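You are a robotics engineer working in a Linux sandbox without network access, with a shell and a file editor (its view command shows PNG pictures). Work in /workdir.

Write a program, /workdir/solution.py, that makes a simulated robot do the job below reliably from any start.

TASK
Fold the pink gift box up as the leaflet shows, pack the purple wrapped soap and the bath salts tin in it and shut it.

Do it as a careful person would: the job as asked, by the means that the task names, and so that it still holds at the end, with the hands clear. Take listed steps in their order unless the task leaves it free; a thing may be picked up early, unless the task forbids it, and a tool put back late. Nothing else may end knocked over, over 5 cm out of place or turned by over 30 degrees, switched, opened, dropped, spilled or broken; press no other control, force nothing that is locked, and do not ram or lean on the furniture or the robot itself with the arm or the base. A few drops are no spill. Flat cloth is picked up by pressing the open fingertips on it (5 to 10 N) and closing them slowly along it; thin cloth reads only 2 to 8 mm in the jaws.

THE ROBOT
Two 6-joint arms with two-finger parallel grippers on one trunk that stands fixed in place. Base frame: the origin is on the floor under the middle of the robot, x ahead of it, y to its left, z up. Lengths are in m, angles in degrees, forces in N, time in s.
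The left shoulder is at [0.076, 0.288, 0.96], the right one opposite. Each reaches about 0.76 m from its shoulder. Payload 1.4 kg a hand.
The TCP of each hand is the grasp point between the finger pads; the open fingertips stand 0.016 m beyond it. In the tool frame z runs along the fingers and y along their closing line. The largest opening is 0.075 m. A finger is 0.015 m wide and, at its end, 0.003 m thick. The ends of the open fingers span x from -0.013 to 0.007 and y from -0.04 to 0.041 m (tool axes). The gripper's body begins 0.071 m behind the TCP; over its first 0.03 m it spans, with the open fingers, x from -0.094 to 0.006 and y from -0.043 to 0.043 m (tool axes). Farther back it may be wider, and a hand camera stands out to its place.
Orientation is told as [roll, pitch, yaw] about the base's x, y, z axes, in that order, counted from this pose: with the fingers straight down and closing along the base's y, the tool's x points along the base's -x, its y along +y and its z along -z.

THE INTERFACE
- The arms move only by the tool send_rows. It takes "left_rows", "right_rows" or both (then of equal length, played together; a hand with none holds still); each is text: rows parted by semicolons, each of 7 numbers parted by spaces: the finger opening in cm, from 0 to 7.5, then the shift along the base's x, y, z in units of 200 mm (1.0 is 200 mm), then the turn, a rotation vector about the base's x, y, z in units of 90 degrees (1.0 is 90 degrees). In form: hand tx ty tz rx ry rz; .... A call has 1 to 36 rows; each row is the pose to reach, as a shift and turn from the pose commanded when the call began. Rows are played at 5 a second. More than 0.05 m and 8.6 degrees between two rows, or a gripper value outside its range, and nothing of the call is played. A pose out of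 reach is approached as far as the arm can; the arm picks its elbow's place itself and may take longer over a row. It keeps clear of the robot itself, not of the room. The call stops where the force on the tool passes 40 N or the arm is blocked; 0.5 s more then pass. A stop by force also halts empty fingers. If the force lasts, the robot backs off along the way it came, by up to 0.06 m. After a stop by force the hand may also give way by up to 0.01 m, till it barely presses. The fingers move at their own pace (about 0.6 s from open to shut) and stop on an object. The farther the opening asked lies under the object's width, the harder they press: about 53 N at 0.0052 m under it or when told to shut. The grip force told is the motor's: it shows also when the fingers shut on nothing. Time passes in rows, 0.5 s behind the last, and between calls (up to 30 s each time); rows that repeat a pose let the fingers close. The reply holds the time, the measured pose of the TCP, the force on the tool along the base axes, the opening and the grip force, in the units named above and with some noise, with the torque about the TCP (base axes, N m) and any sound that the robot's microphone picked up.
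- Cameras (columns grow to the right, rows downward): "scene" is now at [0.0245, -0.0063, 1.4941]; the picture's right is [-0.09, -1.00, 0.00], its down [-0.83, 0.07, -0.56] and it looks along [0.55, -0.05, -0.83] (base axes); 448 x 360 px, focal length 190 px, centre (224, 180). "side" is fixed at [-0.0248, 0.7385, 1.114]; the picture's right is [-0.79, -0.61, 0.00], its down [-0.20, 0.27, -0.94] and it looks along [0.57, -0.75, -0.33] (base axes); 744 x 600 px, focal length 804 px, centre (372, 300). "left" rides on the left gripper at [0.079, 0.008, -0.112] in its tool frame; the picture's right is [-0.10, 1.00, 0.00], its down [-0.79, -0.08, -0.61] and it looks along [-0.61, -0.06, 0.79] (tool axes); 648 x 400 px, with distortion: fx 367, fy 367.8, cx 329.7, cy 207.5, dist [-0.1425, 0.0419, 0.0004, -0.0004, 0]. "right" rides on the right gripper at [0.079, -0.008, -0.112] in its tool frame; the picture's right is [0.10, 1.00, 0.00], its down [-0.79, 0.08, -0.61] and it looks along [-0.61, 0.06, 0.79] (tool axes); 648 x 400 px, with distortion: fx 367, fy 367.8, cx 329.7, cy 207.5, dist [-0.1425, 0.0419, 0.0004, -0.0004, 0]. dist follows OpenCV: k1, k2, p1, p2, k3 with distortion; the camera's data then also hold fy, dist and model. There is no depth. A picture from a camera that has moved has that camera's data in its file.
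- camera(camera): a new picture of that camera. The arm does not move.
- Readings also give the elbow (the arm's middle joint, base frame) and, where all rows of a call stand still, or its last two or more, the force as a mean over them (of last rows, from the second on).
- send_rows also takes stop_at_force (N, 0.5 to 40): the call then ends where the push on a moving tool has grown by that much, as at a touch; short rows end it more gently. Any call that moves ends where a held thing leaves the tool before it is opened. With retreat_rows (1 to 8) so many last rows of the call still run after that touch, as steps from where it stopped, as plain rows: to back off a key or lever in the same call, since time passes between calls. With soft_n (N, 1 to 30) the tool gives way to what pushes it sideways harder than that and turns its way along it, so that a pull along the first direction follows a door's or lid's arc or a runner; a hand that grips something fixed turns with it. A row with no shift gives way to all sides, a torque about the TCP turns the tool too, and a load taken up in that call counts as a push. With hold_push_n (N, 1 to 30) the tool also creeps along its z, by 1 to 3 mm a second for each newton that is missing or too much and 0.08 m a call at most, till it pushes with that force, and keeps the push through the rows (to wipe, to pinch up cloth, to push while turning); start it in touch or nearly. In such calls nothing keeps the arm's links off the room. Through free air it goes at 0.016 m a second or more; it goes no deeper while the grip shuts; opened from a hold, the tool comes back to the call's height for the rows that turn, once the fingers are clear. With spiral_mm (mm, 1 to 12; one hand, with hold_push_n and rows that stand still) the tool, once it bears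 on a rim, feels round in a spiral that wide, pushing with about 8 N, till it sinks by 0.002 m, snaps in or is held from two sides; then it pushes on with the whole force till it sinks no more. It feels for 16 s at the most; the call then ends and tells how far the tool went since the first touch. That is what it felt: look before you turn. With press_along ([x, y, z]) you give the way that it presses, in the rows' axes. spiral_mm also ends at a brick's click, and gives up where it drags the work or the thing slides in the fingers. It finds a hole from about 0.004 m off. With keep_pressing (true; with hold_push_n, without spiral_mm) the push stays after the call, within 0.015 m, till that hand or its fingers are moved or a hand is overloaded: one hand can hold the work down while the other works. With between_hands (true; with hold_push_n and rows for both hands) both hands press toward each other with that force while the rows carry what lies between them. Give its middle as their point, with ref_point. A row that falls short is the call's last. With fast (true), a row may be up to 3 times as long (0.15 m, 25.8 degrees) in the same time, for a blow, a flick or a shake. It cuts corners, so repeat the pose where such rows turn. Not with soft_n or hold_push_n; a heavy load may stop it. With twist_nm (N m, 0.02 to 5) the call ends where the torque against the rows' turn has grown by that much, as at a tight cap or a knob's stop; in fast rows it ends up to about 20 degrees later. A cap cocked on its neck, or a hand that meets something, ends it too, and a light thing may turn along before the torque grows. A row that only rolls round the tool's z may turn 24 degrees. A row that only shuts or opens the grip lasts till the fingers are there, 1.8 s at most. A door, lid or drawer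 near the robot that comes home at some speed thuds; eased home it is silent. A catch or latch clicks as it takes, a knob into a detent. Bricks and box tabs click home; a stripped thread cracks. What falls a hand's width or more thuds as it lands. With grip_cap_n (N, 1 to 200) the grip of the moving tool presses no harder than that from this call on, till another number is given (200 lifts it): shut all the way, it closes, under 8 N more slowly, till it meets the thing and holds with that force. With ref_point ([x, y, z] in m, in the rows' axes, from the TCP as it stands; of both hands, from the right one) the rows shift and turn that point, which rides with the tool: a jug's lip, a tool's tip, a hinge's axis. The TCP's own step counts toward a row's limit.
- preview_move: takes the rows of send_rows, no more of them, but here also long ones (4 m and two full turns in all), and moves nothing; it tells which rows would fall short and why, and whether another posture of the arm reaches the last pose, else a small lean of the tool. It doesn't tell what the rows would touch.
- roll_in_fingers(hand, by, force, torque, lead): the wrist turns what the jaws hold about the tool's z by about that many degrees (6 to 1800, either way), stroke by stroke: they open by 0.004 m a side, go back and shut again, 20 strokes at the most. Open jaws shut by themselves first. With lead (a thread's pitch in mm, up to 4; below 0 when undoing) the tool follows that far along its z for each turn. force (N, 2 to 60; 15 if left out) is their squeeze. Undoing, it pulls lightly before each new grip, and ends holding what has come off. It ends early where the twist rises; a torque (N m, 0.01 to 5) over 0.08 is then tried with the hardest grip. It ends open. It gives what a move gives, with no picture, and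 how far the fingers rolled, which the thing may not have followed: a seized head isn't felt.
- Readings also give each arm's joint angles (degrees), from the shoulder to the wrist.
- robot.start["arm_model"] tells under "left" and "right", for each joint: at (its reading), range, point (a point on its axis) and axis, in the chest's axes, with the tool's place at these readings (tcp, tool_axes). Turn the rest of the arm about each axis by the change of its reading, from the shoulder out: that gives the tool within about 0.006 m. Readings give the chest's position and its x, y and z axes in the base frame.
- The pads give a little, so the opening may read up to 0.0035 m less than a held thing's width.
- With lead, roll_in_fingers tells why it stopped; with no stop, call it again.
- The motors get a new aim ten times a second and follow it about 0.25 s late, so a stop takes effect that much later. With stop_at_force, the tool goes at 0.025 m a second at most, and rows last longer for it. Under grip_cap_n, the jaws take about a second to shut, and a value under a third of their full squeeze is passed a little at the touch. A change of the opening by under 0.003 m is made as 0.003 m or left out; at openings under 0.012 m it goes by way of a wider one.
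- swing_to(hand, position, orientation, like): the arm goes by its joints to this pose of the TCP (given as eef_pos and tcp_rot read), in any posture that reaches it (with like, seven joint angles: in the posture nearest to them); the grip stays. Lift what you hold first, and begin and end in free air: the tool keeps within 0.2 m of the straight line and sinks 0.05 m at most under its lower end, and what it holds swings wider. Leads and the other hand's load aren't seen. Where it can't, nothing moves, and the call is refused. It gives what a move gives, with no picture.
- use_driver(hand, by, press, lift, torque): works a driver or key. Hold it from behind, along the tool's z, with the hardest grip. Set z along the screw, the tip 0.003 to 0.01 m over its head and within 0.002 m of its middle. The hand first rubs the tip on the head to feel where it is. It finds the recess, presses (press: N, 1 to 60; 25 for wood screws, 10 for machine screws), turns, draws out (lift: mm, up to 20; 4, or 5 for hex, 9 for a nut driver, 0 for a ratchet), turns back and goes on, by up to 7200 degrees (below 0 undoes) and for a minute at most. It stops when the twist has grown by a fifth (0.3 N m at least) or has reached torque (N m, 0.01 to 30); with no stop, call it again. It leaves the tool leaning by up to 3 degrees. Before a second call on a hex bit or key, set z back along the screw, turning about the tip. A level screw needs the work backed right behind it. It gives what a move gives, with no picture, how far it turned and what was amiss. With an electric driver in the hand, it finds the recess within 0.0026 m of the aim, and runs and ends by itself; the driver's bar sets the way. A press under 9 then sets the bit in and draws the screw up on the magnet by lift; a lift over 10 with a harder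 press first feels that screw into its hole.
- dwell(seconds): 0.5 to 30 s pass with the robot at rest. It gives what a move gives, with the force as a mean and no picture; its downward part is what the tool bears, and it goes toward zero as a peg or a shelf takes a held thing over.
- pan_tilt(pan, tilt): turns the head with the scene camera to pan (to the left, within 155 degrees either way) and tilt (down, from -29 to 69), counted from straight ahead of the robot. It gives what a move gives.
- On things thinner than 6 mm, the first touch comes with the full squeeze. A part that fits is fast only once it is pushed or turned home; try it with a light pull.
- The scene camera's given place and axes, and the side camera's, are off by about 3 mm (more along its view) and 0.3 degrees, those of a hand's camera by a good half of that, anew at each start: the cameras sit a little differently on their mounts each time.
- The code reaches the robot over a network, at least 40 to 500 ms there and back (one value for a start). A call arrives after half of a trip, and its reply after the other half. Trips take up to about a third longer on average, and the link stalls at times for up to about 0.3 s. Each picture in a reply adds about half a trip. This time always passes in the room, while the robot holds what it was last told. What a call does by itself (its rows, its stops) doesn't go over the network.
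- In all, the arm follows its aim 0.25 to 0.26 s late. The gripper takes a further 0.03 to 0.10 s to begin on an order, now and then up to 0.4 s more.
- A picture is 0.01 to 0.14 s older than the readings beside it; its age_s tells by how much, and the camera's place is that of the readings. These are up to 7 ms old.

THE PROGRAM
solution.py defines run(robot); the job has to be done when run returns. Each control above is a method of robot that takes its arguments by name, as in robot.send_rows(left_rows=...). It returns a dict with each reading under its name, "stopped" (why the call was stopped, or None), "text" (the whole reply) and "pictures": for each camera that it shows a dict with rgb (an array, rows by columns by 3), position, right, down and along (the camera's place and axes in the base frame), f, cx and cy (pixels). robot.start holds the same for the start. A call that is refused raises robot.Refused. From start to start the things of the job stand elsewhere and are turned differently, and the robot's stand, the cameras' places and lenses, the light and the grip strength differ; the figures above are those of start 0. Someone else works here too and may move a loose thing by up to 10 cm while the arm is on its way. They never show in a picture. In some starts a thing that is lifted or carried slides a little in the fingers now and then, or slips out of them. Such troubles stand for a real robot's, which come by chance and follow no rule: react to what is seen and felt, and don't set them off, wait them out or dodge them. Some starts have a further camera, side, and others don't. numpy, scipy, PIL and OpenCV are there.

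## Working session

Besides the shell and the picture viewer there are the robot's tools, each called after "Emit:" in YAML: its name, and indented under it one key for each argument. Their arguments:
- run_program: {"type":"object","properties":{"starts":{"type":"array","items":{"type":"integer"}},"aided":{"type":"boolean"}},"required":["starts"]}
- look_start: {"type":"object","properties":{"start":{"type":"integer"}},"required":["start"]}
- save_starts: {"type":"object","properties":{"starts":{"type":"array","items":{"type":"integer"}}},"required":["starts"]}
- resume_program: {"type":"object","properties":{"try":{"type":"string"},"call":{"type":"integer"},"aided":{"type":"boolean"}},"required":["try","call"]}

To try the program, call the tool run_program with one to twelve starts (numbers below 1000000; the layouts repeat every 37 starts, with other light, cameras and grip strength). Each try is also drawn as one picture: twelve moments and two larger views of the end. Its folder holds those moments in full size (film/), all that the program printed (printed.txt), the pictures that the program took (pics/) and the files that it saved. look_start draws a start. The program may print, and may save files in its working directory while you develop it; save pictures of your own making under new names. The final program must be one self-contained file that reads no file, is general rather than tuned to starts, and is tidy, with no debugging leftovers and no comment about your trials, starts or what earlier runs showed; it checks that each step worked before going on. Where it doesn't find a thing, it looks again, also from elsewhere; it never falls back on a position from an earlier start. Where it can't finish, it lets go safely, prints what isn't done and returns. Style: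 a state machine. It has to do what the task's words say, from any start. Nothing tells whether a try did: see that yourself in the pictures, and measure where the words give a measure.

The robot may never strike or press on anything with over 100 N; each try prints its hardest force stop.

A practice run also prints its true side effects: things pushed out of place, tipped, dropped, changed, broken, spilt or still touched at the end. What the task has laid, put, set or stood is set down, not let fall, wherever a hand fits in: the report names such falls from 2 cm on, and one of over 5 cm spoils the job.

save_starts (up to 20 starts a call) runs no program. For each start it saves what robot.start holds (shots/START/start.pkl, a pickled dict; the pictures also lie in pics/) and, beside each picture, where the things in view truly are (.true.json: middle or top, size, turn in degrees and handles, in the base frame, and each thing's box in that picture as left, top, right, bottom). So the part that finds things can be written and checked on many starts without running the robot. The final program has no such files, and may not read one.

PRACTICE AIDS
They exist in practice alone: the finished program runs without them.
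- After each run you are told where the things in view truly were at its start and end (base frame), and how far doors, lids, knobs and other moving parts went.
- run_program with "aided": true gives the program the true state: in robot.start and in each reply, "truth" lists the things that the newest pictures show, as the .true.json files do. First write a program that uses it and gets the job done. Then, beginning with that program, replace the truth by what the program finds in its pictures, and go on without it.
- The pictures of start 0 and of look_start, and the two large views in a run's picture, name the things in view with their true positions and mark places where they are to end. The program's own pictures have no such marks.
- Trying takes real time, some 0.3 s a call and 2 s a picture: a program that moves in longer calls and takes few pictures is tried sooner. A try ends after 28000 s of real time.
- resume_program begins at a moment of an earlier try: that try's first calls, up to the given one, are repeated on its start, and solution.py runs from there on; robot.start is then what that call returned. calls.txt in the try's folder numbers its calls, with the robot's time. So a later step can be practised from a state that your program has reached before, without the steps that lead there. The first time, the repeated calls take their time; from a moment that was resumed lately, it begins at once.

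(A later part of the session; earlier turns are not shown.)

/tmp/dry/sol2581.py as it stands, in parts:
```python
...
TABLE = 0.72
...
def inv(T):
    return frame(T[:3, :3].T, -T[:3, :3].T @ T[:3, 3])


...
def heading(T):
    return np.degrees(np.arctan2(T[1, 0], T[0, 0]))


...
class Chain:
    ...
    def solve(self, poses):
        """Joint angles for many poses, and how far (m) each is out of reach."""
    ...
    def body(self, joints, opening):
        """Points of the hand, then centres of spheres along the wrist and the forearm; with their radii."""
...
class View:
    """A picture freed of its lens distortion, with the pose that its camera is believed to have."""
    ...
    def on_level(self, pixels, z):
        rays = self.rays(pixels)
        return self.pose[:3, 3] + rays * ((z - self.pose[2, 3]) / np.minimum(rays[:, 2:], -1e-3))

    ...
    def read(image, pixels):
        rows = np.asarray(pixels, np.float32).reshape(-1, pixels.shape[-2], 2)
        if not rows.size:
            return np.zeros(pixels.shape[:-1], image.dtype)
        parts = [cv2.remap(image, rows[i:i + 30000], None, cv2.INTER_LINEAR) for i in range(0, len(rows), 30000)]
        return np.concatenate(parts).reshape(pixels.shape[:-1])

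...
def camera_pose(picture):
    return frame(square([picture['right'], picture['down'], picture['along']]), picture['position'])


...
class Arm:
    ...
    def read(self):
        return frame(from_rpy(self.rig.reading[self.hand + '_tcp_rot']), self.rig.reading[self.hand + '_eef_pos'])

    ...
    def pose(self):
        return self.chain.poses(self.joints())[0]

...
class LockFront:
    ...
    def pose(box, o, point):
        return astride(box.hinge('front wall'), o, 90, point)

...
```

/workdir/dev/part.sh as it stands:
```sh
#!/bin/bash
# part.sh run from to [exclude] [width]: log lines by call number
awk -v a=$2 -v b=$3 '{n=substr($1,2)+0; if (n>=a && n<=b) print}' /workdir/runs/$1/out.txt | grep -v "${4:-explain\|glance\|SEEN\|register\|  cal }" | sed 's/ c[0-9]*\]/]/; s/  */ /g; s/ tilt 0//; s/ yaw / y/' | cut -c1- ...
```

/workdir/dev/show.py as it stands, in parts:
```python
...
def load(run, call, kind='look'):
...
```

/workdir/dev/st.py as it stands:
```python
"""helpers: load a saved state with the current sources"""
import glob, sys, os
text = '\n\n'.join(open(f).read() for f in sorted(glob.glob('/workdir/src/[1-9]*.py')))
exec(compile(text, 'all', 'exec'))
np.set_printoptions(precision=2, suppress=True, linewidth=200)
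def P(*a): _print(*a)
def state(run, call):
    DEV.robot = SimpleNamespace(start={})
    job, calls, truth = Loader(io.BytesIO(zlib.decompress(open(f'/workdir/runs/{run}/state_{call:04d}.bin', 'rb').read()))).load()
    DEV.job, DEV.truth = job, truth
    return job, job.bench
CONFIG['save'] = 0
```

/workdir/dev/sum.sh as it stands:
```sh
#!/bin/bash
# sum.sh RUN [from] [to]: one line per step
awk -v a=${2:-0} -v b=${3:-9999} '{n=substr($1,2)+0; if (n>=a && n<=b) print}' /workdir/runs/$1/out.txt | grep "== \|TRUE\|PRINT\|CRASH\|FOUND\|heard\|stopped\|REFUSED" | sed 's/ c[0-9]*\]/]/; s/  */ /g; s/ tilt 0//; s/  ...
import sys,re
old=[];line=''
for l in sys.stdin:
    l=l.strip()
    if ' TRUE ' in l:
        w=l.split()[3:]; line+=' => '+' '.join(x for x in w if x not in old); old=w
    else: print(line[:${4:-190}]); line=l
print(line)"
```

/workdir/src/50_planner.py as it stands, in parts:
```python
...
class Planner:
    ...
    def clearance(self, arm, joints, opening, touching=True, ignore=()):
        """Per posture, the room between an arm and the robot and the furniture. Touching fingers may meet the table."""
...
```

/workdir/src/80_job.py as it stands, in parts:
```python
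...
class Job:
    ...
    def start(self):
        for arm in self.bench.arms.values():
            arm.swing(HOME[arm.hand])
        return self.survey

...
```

```bash
cd /workdir; dev/part.sh 096_start21 493 563 "register\|  cal\|explain" 200; grep SURVEY runs/096_start21/out.txt | head -2 | cut -c1-250
```

```text
[493 t1592] SEEN 415,120,721 y27.7 fw=90 wt=86 iw=93 bw=38 flap=62 rs=89 rfe=90 rbe=90 rw=97 ls=117 lfe=90 lbe=89 lw=95
[493 t1592] TRUE 414,114,721 y28.0 fw=90 wt=80 iw=98 bw=39 flap=62 rs=90 rfe=90 rbe=90 rw=98 ls=90 lfe=90 lbe=90 lw=93
[493 t1592] == WORK pack the purple wrapped soap right roll=0 lean=0 cant=-6 cost=1.24 hand=right half=-1 end=-90
[497 t1615] glance n 61/64 share 0.95 score 3391 missed [] view [ 0.6 0.3 0.4 0. 0.1 -0.1] box 0,0
[502 t1625] do:21 r miss 1,-1,0 w68 F 0,1,1 
[503 t1626] sett:806 r miss 4,0,1 w68 F -3,-1,1 
[504 t1626] sett:806 r miss 0,0,0 w68 F -2,-1,0 
[505 t1629] do:23 r miss -1,1,0 w53 F 0,0,0 
[506 t1631] do:27 r miss 2,1,2 w53 F -2,-1,-2 
[508 t1639] do:31 r miss 1,-4,-44 w52 F 0,-2,16 395,168,721 y=17.0 wt=93 iw=86 bw=40
[509 t1640] do:32 r miss 1,-5,-42 w52 p 0,0,-2 F 0,-1,16 
[510 t1641] do:34 r miss 3,3,3 w52 F -3,-3,-1 
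[511 t1648] PRINT Setback: the purple wrapped soap does not go in
[512 t1650] rele:213 r miss 1,3,0 w52 F 0,0,2 
[520 t1675] SEEN 395,172,721 y17.5 fw=90 wt=86 iw=93 bw=40 flap=62 rs=89 rfe=90 rbe=90 rw=97 ls=89 lfe=90 lbe=89 lw=93
[520 t1675] TRUE 395,168,721 y17.0 fw=90 wt=93 iw=86 bw=40 flap=62 rs=90 rfe=90 rbe=90 rw=98 ls=90 lfe=90 lbe=90 lw=93
[522 t1679] FOUND purple wrapped soap 437,-250,743 -88 | true [('434,-254,734', -89.0)]
[522 t1679] == CARRY for pack the purple wrapped soap left side=right side flip=-1 tilt=0.00 y=0.00 cost=0.00 -> 415,132,721 y32.5 fw=
[525 t1696] glance n 69/76 share 0.91 score 3704 missed [] view [-0.6 -0.1 1.4 0. 0.2 -0.2] box 0,0
[526 t1697] take:489 l miss 1,-1,1 w28 F 0,0,1 
[527 t1698] sett:806 l miss 2,0,1 w28 F -4,2,0 
[528 t1700] take:491 l miss 3,0,1 w2 F -2,2,1 393,167,722 y=18.0 t=1
[529 t1702] do:533 l miss -1,1,1 w2 F -2,2,0 416,127,722 y=33.0 t=0
[530 t1703] let_:495 l miss -1,1,1 w22 F -1,0,1 416,128,721
[531 t1705] let_:496 l miss 1,-1,2 w22 F 1,0,-1 
[533 t1708] SEEN 415,133,721 y32.8 fw=90 wt=86 iw=93 bw=40 flap=62 rs=89 rfe=90 rbe=90 rw=97 ls=89 lfe=90 lbe=89 lw=94
[533 t1708] TRUE 416,128,721 y33.0 fw=90 wt=93 iw=86 bw=40 flap=62 rs=90 rfe=90 rbe=90 rw=98 ls=90 lfe=90 lbe=90 lw=93
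[533 t1708] == WORK pack the purple wrapped soap right roll=0 lean=0 cant=-6 cost=0.94 hand=right half=-1 end=-90
[537 t1727] glance n 64/64 share 1.00 score 3423 missed [] view [-0.5 -0.2 1.4 0.1 0.2 -0.1] box 0,0
[540 t1736] do:21 r miss 1,-1,1 w68 F 0,0,1 
[541 t1737] sett:806 r miss 3,-1,0 w68 F -3,-1,1 
[542 t1738] sett:806 r miss 0,0,0 w68 F -3,1,1 
[543 t1741] do:23 r miss -2,-1,-1 w52 F -1,-1,0 
[544 t1742] do:27 r miss 2,-1,2 w52 F 0,0,-2 
[546 t1751] do:31 r miss 3,-8,-21 w52 F 2,1,8 399,154,721 fw=89
[547 t1752] do:32 r miss 3,-7,-20 w52 p 0,0,-2 F -1,0,8 
[548 t1754] do:34 r miss 5,1,6 w52 F -4,-4,-1 399,151,721 fw=90
[549 t1760] PRINT Setback: the purple wrapped soap does not go in
[550 t1762] stopped: stopped in row 3 (right hand): the force on the tool changed by as much as was asked; the 
[550 t1762] rele:213 r miss 0,0,0 w52 F 0,0,1 492,-205,743 y=-13.0 t=18 fw=89 bw=39
[563 t1798] PRINT Setback: the box is lost
[4 t4 c1] SURVEY 450,190,721 yaw 160.7  | true 448,183,721 yaw 160.0 tilt 0  | edge 213,-3 {'leaflet': '738,47,757', 'tray': '399,-243,733'}
[567 t1811 c264] SURVEY 494,-194,721 yaw -10.6 fw=90 wt=86 iw=93 bw=40 flap=62 rs=89 rfe=90 rbe=90 rw=97 ls=89 lfe=90 lbe=89 lw=94 | true 493,-202,721 yaw -11.0 tilt 0 fw=90 wt=93 iw=86 bw=27 lid=-3 flap=58 rs=90 rfe=90 rbe=90 rw=98 ls=90 lfe=90 lbe=
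```

```bash
cd /workdir; ls runs/096_start21/my_0{49,50,51,53,54,55}*; dev/part.sh 096_start22 520 545 "register\|  cal\|explain" 200;  dev/part.sh 096_start22 588 625 "register\|  cal\|explain" 200
```

```text
runs/096_start21/my_0493_left.jpg
runs/096_start21/my_0497_right.jpg
runs/096_start21/my_0499_right.jpg
runs/096_start21/my_0501_right.jpg
runs/096_start21/my_0515_left.jpg
runs/096_start21/my_0518_right.jpg
runs/096_start21/my_0533_left.jpg
runs/096_start21/my_0537_right.jpg
runs/096_start21/my_0539_right.jpg
runs/096_start21/my_0552_left.jpg
runs/096_start21/my_0555_right.jpg
runs/096_start21/my_0557_left.jpg
runs/096_start21/my_0559_right.jpg
[520 t1840] FOUND purple wrapped soap 482,-285,743 -71 | true [('495,-287,734', -71.0)]
[539 t1885] stopped: stopped in row 3 (left hand): the arm was blocked; the commanded pose is now the measured 
[539 t1885] PRINT Setback: stopped in row 3 (left hand): the arm was blocked
[540 t1885] SEEN 449,331,721 y49.3 fw=90 wt=86 iw=93 bw=39 flap=62 rs=89 rfe=90 rbe=90 rw=89 ls=89 lfe=90 lbe=92 lw=100
[540 t1885] TRUE 456,322,721 y49.0 fw=90 wt=80 iw=99 bw=39 flap=62 rs=89 rfe=90 rbe=90 rw=87 ls=89 lfe=90 lbe=92 lw=99
[544 t1894] FOUND bath salts tin 398,-306,744 0 | true [('412,-310,734', -75.0)]
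[544 t1894] == CARRY for pack the purple wrapped soap left side=right side flip=-1 tilt=0.00 y=0.00 cost=0.00 -> 409,131,721 y34.3 fw=
[588 t2031] SEEN 389,53,721 y19.7 fw=90 wt=86 iw=93 bw=41 flap=63 rs=89 rfe=90 rbe=91 rw=89 ls=89 lfe=90 lbe=92 lw=98
[588 t2031] TRUE 397,43,721 y19.0 fw=90 wt=80 iw=99 bw=39 flap=62 rs=89 rfe=90 rbe=90 rw=87 ls=89 lfe=90 lbe=92 lw=98
[588 t2031] == WORK pack the bath salts tin right roll=340 lean=-12 cant=0 cost=0.11 hand=right half=1.00 end=0
[592 t2050] glance n 47/54 share 0.87 score 4546 missed [] view [ 0.2 0.9 2.5 0.4 -0.2 0.3] box 0,0
[595 t2061] do:21 r miss -2,-1,-2 w68 F -1,1,1 
[596 t2062] sett:806 r miss 1,0,0 w68 F -2,0,0 
[597 t2065] do:23 r miss 1,0,0 w54 F -2,0,1 
[598 t2067] do:27 r miss 2,0,-3 w54 F -2,0,-2 
[599 t2069] stopped: stopped in row 4 (right hand): the held thing left the tool; the commanded pose is now the
[599 t2069] PRINT Setback: stopped in row 4 (right hand): the held thing left the tool
[602 t2079] SEEN 393,51,721 y19.3 fw=90 wt=86 iw=93 bw=39 flap=63 rs=89 rfe=90 rbe=90 rw=91 ls=89 lfe=90 lbe=92 lw=99
[602 t2079] TRUE 397,43,721 y19.0 fw=90 wt=80 iw=99 bw=39 flap=62 rs=89 rfe=90 rbe=90 rw=87 ls=89 lfe=90 lbe=92 lw=98
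[605 t2085] FOUND bath salts tin 410,-311,744 0 | true [('422,-313,734', -76.0)]
[605 t2085] == WORK pack the bath salts tin right roll=20 lean=-12 cant=0 cost=0.11 hand=right half=1.00 end=0
[609 t2102] glance n 44/53 share 0.83 score 4339 missed [] view [ 1.3 -0.2 2.6 0.2 -0.4 0.1] box -1,0
[612 t2113] do:21 r miss 1,-1,0 w68 F -3,0,2 
[613 t2114] sett:806 r miss -1,1,0 w68 F 4,-2,-2 
[614 t2115] sett:806 r miss 2,0,0 w68 F 0,-1,0 
[615 t2118] do:23 r miss 3,0,1 w54 F 2,0,0 
[616 t2120] do:27 r miss 1,0,0 w54 F 0,0,-2 
[618 t2130] do:31 r miss 0,1,-2 w54 F 0,-1,3 
[619 t2131] do:32 r miss 0,1,-2 w54 p 0,0,-2 F 3,2,5 
[620 t2133] do:38 r miss 2,1,4 w66 F 1,0,1 
[621 t2135] do:39 r miss 0,3,4 w66 F -1,-2,-1 
[625 t2146] SEEN 389,53,721 y19.1 fw=90 wt=86 iw=93 bw=39 flap=62 rs=89 rfe=90 rbe=90 rw=88 ls=89 lfe=90 lbe=92 lw=98
[625 t2146] TRUE 397,43,721 y19.0 fw=90 wt=80 iw=99 bw=39 flap=62 rs=89 rfe=90 rbe=90 rw=87 ls=89 lfe=90 lbe=92 lw=98ls: cannot access 'runs/096_start21/my_054*': No such file or directory
```

```bash
cd /workdir; dev/sum.sh 096_start3 275 9999 180 | sed 's/stopped: stopped in row//' | head -70; sed -n '519,541p' runs/096_start22/calls.txt | tr '\n' ';'
```

```text
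 => 378,197,722 y45.0 fw=90 wt=74 iw=104 rs=88 rfe=90 rbe=87 ls=88 lfe=90 lbe=88
[275 t926]  click the front wall home left f1 t0 y=0 c0.03
[280 t954] ['heard: click, click'] => 360,214,722 y47.0 wt=81 iw=98 rs=89 ls=89
[306 t1023] == CARRY for back wall up left left side f1 t-0 y=-0 c0 -> 451,89,721 y32.6 fw=9 => 477,101,722 y31.0
[316 t1075]  back wall up right c0.26 | left c0.04 => 468,117,769 tilt 42 bw=42 rbe=90 lbe=90
[333 t1150] == CARRY for left wing left right side f-1 t-1 y=0 c0.01 -> 403,113,769 y16.5 bas => 426,101,768 y26.0 40 bw=40
[346 t1195]  left wing left f1 t0 y=12 d8 m28 c0.39 => 433,101,767 y25.0
[359 t1232]  left wing left f1 t0 y=0 d8 m28 c0.26 => 444,100,767 y24.0 39 bw=39
[374 t1282] == CARRY for right wing left left side f1 t-0.32 y=-0 c0 -> 416,305,767 y159.4 ba
[395 t1360] PRINT Setback: the box is lost => 442,99,767 y23.0
[399 t1368] == CARRY for right wing left left side f1 t-1.12 y=-0 c0.01 -> 415,305,765 y158.1 ba
[420 t1444] PRINT Setback: the box is lost => 438,96,767 y21.0
[425 t1459]  right wing left f-1 t0 y=0 d2.80 m28 c0.99 => 429,93,766 y20.0 rw=15
[436 t1492]  right wing left f-1 t0 y=0 d2.80 m28 c0.47 => 415,87,766 38 bw=38 rw=16
[449 t1531]  left wing left f1 t0 y=12 d8 m20 c0.15 => 427,86,766 y19.0
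[464 t1573]  left wing left f1 t0 y=-12 d8 m20 c0.13 => 436,85,766 y18.0 39 bw=39
[476 t1610]  right wing left f-1 t0 y=0 d2.80 m28 c0.48 => 423,80,766 38 bw=38
[489 t1649]  left wing left f1 t0 y=-12 d8 m20 c0.13 => 429,78,766 y17.0
[501 t1686]  right wing left f-1 t0 y=0 d2.80 m28 c0.49 => 416,74,766 y16.0
[513 t1722] == CARRY for right wing left right side f-1 t1.10 y=0 c0.01 -> 423,65,765 y46.4 base => 412,74,766
[523 t1751] == CARRY for right wing left right side f-1 t0.89 y=0 c0 -> 417,65,766 y46.2 base => 407,74,765 y15.0
[533 t1780]  right wing left f-1 t-15 y=12 d0 m36 c0.55 => 406,72,766 y16.0 rw=21
[543 t1810] == CARRY for right wing left right side f-1 t1.06 y=0 c0.01 -> 507,132,765 y91.3 bas
[563 t1876] PRINT Setback: the box is lost => 403,72,765
[569 t1899] == CARRY for right wing left right side f-1 t0.18 y=0 c0 -> 521,130,767 y91.4 bas
[589 t1966] PRINT Setback: the box is lost => 403,70,765
[594 t1980]  right wing left f-1 t-15 y=12 d0 m36 c0.52 => 402,69,766 rw=30
[605 t2012] == CARRY for right wing left right side f-1 t1.01 y=0 c0.01 -> 522,128,765 y90.9 bas
[625 t2078] PRINT Setback: the box is lost => 400,69,766
[631 t2100] == CARRY for right wing left right side f-1 t1.12 y=0 c0.01 -> 520,129,765 y90.6 bas
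[652 t2178] PRINT Setback: the box is lost => 399,69,766
[657 t2193]  right wing left f-1 t0 y=12 d0 m36 c0.75 => 387,65,765 rw=29
[667 t2221] == CARRY for right wing left right side f-1 t1.19 y=0 c0.01 -> 510,128,765 y76.2 bas => 383,65,765 37
[687 t2296] == CARRY for right wing left right side f-1 t1.27 y=0 c0.01 -> 504,125,765 y91.0 bas
[709 t2377] PRINT Setback: the box is lost => 380,64,765
[715 t2398]  right wing left f-1 t0 y=12 d0 m36 c0.78
[722 t2418]  18 (left hand): the held thing left the tool; the commanded pose is now the => 337,61,765 y12.0 rw=67
[728 t2447]  right wing left f-1 t0 y=0 d0 m20 c0.33 => 336,60,765 rw=98
[743 t2515] == CARRY for left wing left right side f-1 t1.02 y=0 c0.01 -> 351,56,765 y-1.9 base => 360,60,765 y-1.0 38
[755 t2551]  left wing left f1 t0 y=12 d8 m20 c0.14 => 359,60,765 lw=20
[768 t2598]  left wing left f-1 t0 y=0 d0 m36 c0.18 => y-2.0 lw=42
[779 t2629]  left wing left f-1 t0 y=0 d0 m28 c0.16 => rw=97 lw=92
[790 t2675] == CARRY for flap left right side f-1 t1.18 y=0 c0.01 -> 494,83,765 y73.7 base => 502,90,765 y74.0
[799 t2710]  flap left f-1 t0 y=0 d8 m20 c0.22 => 504,89,766 flap=19
[811 t2752]  right wing left f-1 t0 y=0 d0 m20 c0.04 => rw=98
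[820 t2796]  flap left f-1 t0 y=0 d8 m20 c0.19 => 504,90,765 flap=42
[838 t2856]  flap left f-1 t0 y=0 d0 m20 c0.04 => flap=65
[849 t2903] == CARRY for stand the box on its base left right side f-1 t0.58 y=0 c0 -> 477,93,766 y43.3 base => 486,97,765 y44.0
[859 t2933]  stand the box on its base right left side f1 t15 y=-0 c0.15 => 496,83,721
[873 t2978] FOUND purple wrapped soap 491,-164,743 81 | true [('502,-154,734', -99.0)]
[875 t2983] FOUND bath salts tin 407,-142,744 0 | true [('418,-134,734', -103.0)]
[875 t2983] == CARRY for pack the purple wrapped soap left left side f1 t-0 y=-0 c0 -> 407,79,721 y29.3 fw=9 => 416,82,721 y29.0
[886 t3019]  pack the purple wrapped soap right roll=0 lean=0 cant=6 c1.07 hand=right half=-1 end=90 => 
[906 t3076] FOUND purple wrapped soap 377,64,743 -62 packed | true [('387,73,733', -62.0)]
[906 t3076]  pack the bath salts tin left roll=320 lean=-25 cant=0 c0.20 hand=left half=1 end=0 => 417,81,721
[925 t3130] FOUND bath salts tin 432,97,744 0 packed | true [('442,102,733', -33.0)]
[925 t3130]  shut the lid right c0.17 | left f-1 t-15 y=0 c0.14 => 415,83,721 y28.0 bw=88 lid=93 flap=87
[961 t3248] == finish => 
[969 t3306] PRINT The box is folded, packed and shut.
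519 1839.7 s send_rows;520 1840.0 s camera;521 1844.5 s send_rows;522 1844.8 s camera;523 1848.6 s send_rows;524 1849.0 s camera;525 1852.1 s send_rows;526 1852.5 s camera;527 1856.9 s send_rows;528 1857.2 s camera;529 1861.8 s send_rows;530 1862.1 s camera;531 1865.1 s send_rows;532 1865.5 s camera;533 1871.0 s send_rows;534 1871.4 s camera;535 1877.8 s send_rows;536 1878.1 s camera;537 1883.2 s send_rows;538 1883.6 s camera;539 1885.3 s send_rows;540 1885.8 s camera;541 1889.5 s send_rows;
```

```bash
cd /workdir; ls runs/096_start22/my_05[2-4]*; python3 - <<'E'
import cv2, glob, numpy as np
fs = sorted(glob.glob('/workdir/runs/096_start22/my_05[2-4]*'))[:12]
ims = [cv2.putText(cv2.resize(cv2.imread(f), (389, 240)), f[-14:], (5, 20), 0, 0.6, (0, 255, 0), 2) for f in fs]
ims += [ims[0] * 0] * (12 - len(ims))
cv2.imwrite('/workdir/view/a.png', np.vstack([np.hstack(ims[i:i + 4]) for i in (0, 4, 8)]))
E
```

```text
runs/096_start22/my_0520_right.jpg
runs/096_start22/my_0522_right.jpg
runs/096_start22/my_0524_left.jpg
runs/096_start22/my_0526_right.jpg
runs/096_start22/my_0528_right.jpg
runs/096_start22/my_0530_right.jpg
runs/096_start22/my_0532_right.jpg
runs/096_start22/my_0534_right.jpg
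runs/096_start22/my_0536_left.jpg
runs/096_start22/my_0538_left.jpg
runs/096_start22/my_0540_left.jpg
runs/096_start22/my_0542_right.jpg
runs/096_start22/my_0544_right.jpg
runs/096_start22/my_0548_left.jpg
```

View /workdir/view/a.png

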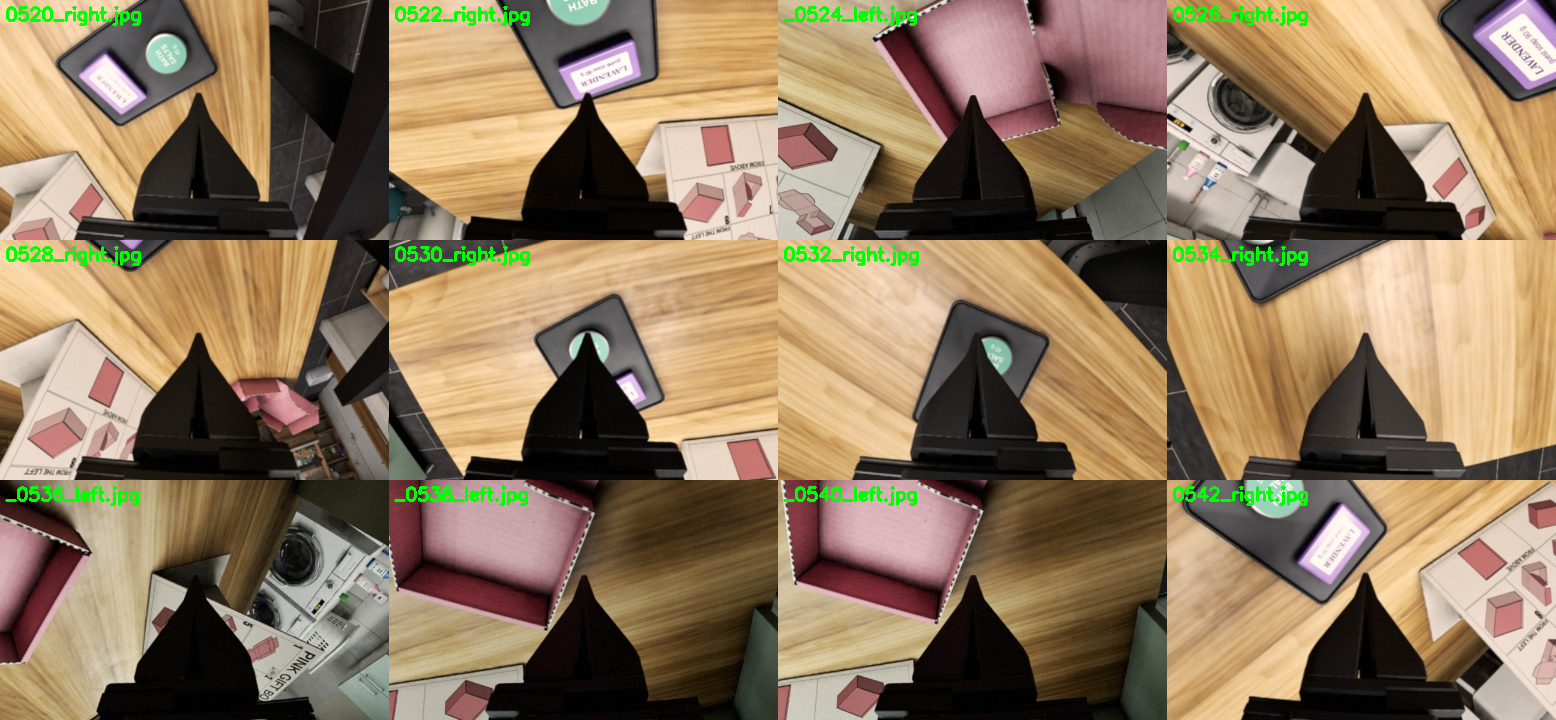

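```bash
cd /workdir; ls runs/096_start22/pics | sed -n '1,3p'; ls runs/096_start22/pics | wc -l; cat > /tmp/a.py <<'E'
exec(open('/workdir/dev/st.py').read())
job, b = state('096_start22', 544)
d = pickle.load(open('/workdir/runs/096_start22/v_0540_look.pkl', 'rb'))
a = b.arms['left']; T = d['views'][0]['pose'] @ inv(a.lens)
P(T, np.degrees(a.chain.solve([T])[0]), np.degrees(a.chain.low), np.degrees(a.chain.high))
j = a.chain.solve([T])[0]
pts, r = a.chain.body(j, 0.0); P(pts[0].min(0), pts[0].max(0)); P(pts[0][-8:])
P(b.planner.clearance(a, j, 0.0, False), {k: (t.pose[:3, 3], heading(t.pose)) for k, t in b.planner.things.items()})
E
python3 /tmp/a.py
```

```text
000_left.json
000_left.png
000_right.json
294Traceback (most recent call last):
  File "/tmp/a.py", line 2, in <module>
    job, b = state('096_start22', 544)
             ~~~~~^^^^^^^^^^^^^^^^^^^^
  File "<string>", line 9, in state
FileNotFoundError: [Errno 2] No such file or directory: '/workdir/runs/096_start22/state_0544.bin'
```

View /workdir/runs/096_start22/film.png

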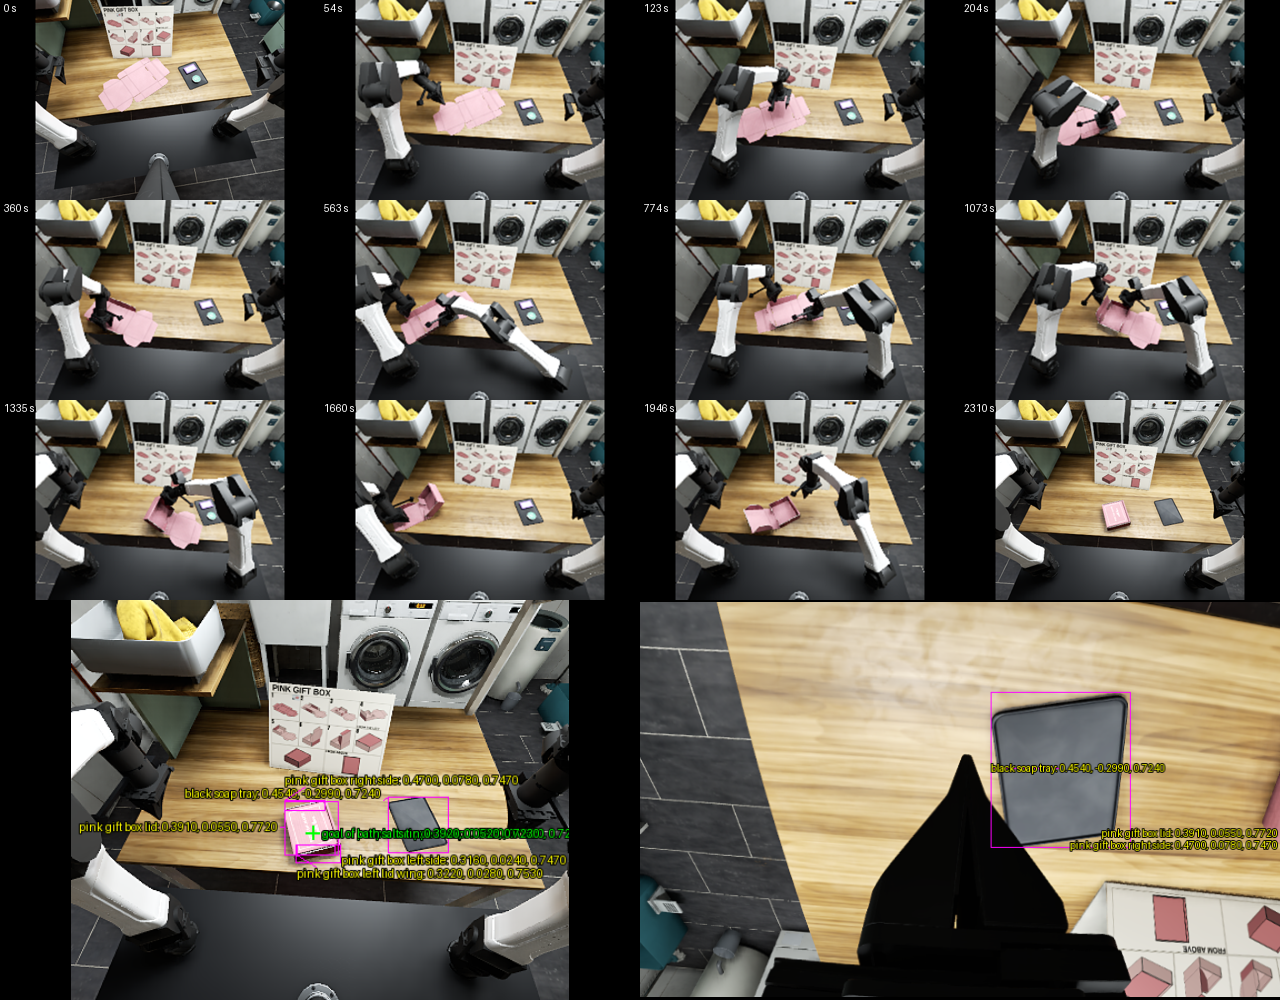

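```bash
cd /workdir; sed -i "s/'096_start22', 544/'096_start22', 540/" /tmp/a.py; python3 /tmp/a.py; python3 - <<'E'
import cv2, glob, numpy as np
ims = [cv2.putText(cv2.resize(cv2.imread(f'/workdir/shots/{k}/pics/000_scene.png'), (300, 241)), str(k), (5, 230), 0, 0.7, (0, 255, 0), 2) for k in range(30)]
cv2.imwrite('/workdir/view/a.png', np.vstack([np.hstack(ims[i:i + 6]) for i in range(0, 30, 6)]))
E
```

```text
[[-0.97  0.23  0.01  0.48]
 [ 0.23  0.97  0.03  0.42]
 [-0.    0.03 -1.    0.85]
 [ 0.    0.    0.    1.  ]] [[-12.27  51.05  59.72  68.62  91.03 -23.06]] [-148.  -88.    2.  -88.    2. -118.] [173. 118. 175.  88. 178. 118.]
[0.27 0.35 0.84] [0.58 0.46 1.12]
[[0.55 0.41 1.02]
 [0.58 0.42 1.02]
 [0.27 0.35 1.12]
 [0.32 0.36 1.12]
 [0.37 0.37 1.11]
 [0.42 0.38 1.11]
 [0.47 0.4  1.1 ]
 [0.52 0.41 1.09]]
[7.89] {'leaflet': (array([0.78, 0.03, 0.76]), np.float64(-5.0)), 'tray': (array([ 0.45, -0.29,  0.73]), np.float64(17.000000000000004)), 'purple wrapped soap': (array([ 0.48, -0.29,  0.73]), np.float64(-71.11111111111111))}
```

View /workdir/view/a.png

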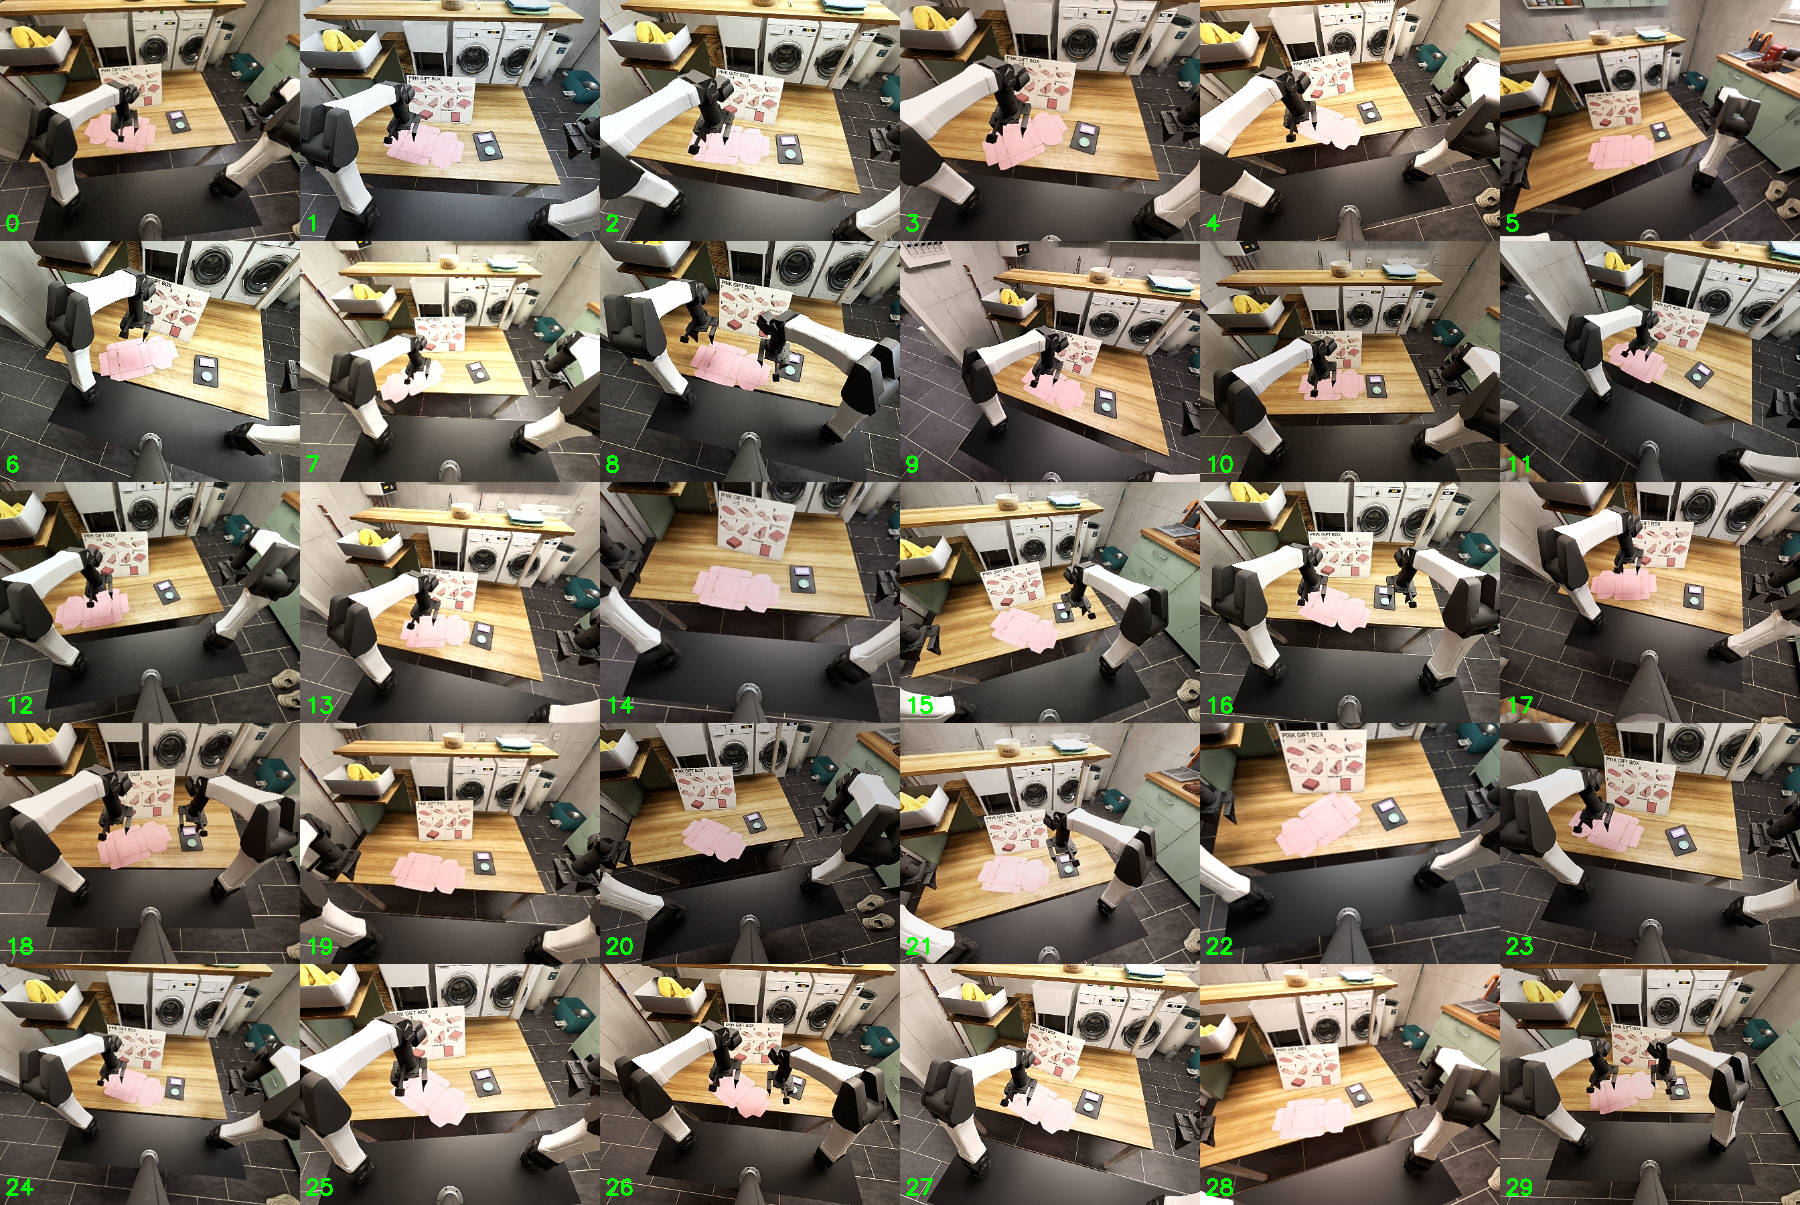

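```bash
cd /workdir; python3 - <<'E'
import cv2, glob, numpy as np
ims = []
for k in (22, 19, 28, 21, 20, 14):
    im = cv2.resize(cv2.imread(f'/workdir/shots/{k}/pics/000_scene.png')[:240, :200], None, fx=3, fy=3, interpolation=cv2.INTER_CUBIC)
    im = (255 * (im / 255) ** 0.7).astype(np.uint8)
    for x in range(0, 200, 20): cv2.line(im, (3 * x, 0), (3 * x, 12), (0, 255, 0)); cv2.putText(im, str(x), (3 * x, 24), 0, 0.4, (0, 255, 0))
    for y in range(20, 240, 20): cv2.line(im, (0, 3 * y), (12, 3 * y), (0, 255, 0)); cv2.putText(im, str(y), (14, 3 * y), 0, 0.4, (0, 255, 0))
    ims.append(cv2.putText(im, str(k), (500, 700), 0, 1, (0, 255, 0), 2))
cv2.imwrite('/workdir/view/a.png', np.vstack([np.hstack(ims[i:i + 3]) for i in (0, 3)]))
E
```

```text
(no output)
```

View /workdir/view/a.png

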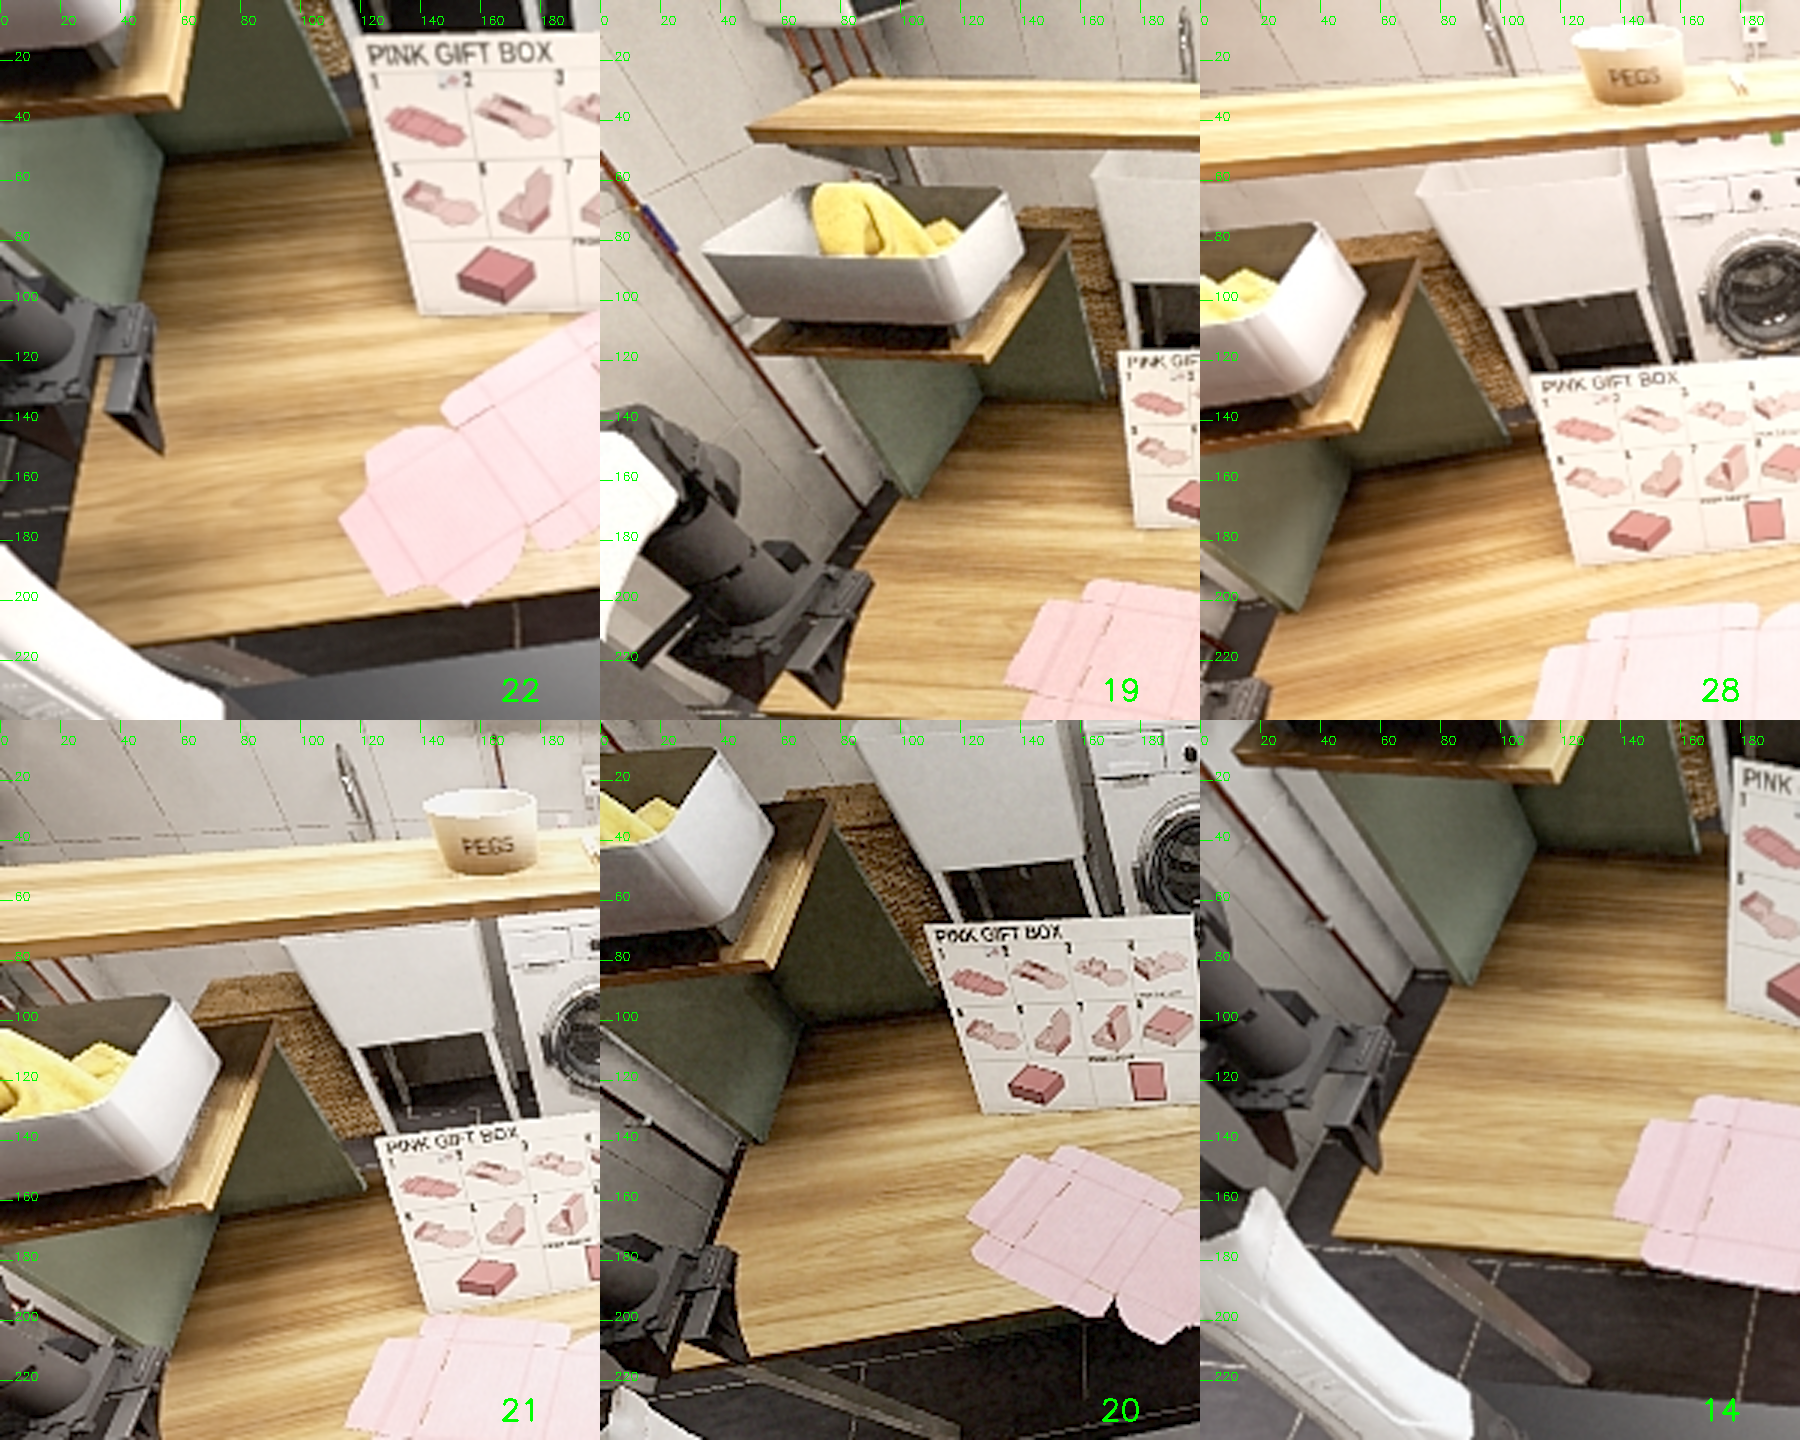

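```bash
cd /workdir; cat > /tmp/a.py <<'E'
exec(open('/workdir/dev/st.py').read())
LAY = pickle.load(open('/workdir/dev/layouts.pkl', 'rb'))
pts = {22: [(180, 95), None, (352, 138)], 19: [(390, 350), (315, 498), (505, 398)], 28: [(162, 420), (97, 612), (310, 437)], 21: [(215, 480), (165, 630), (367, 470)],
       20: [(172, 237), (162, 425), None], 14: [(365, 50), (272, 267), (500, 130)]}
for k, (c, s, bk) in pts.items():
    pic = pickle.load(open(f'/workdir/shots/{k}/start.pkl', 'rb'))['pictures']['scene']; v = View(pic, camera_pose(pic))
    e = LAY[k]['table'][0, 3]
    f = lambda p, z: (v.on_level(np.array([p]) / 3 - 0.5, z)[0] - [e, 0, 0]).round(3)[:2].tolist() if p else None
    P(k, round(e, 3), 'side foot', f(s, TABLE), 'back foot', f(bk, TABLE), 'corner', [(z, f(c, z)) for z in (1.05, 1.1, 1.15)], 'leaflet', (LAY[k]['leaflet'][:2, 3] - [e, 0]).round(2))
E
python3 /tmp/a.py
```

```text
22 0.257 side foot None back foot [0.762, 0.355] corner [(1.05, [0.397, 0.352]), (1.1, [0.322, 0.31]), (1.15, [0.247, 0.269])] leaflet [0.39 0.04]
19 0.364 side foot [0.436, 0.729] back foot [0.778, 0.448] corner [(1.05, [0.419, 0.457]), (1.1, [0.336, 0.407]), (1.15, [0.254, 0.357])] leaflet [0.4  0.08]
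28 0.355 side foot [0.431, 0.674] back foot [0.78, 0.394] corner [(1.05, [0.398, 0.388]), (1.1, [0.318, 0.343]), (1.15, [0.238, 0.298])] leaflet [0.37 0.05]
21 0.213 side foot [0.439, 0.688] back foot [0.756, 0.399] corner [(1.05, [0.385, 0.396]), (1.1, [0.321, 0.35]), (1.15, [0.258, 0.304])] leaflet [0.39 0.06]
20 0.409 side foot [0.426, 0.768] back foot None corner [(1.05, [0.408, 0.496]), (1.1, [0.317, 0.438]), (1.15, [0.226, 0.38])] leaflet [0.39 0.16]
14 0.359 side foot [0.432, 0.672] back foot [0.776, 0.391] corner [(1.05, [0.41, 0.39]), (1.1, [0.324, 0.346]), (1.15, [0.237, 0.302])] leaflet [0.36 0.08]
```

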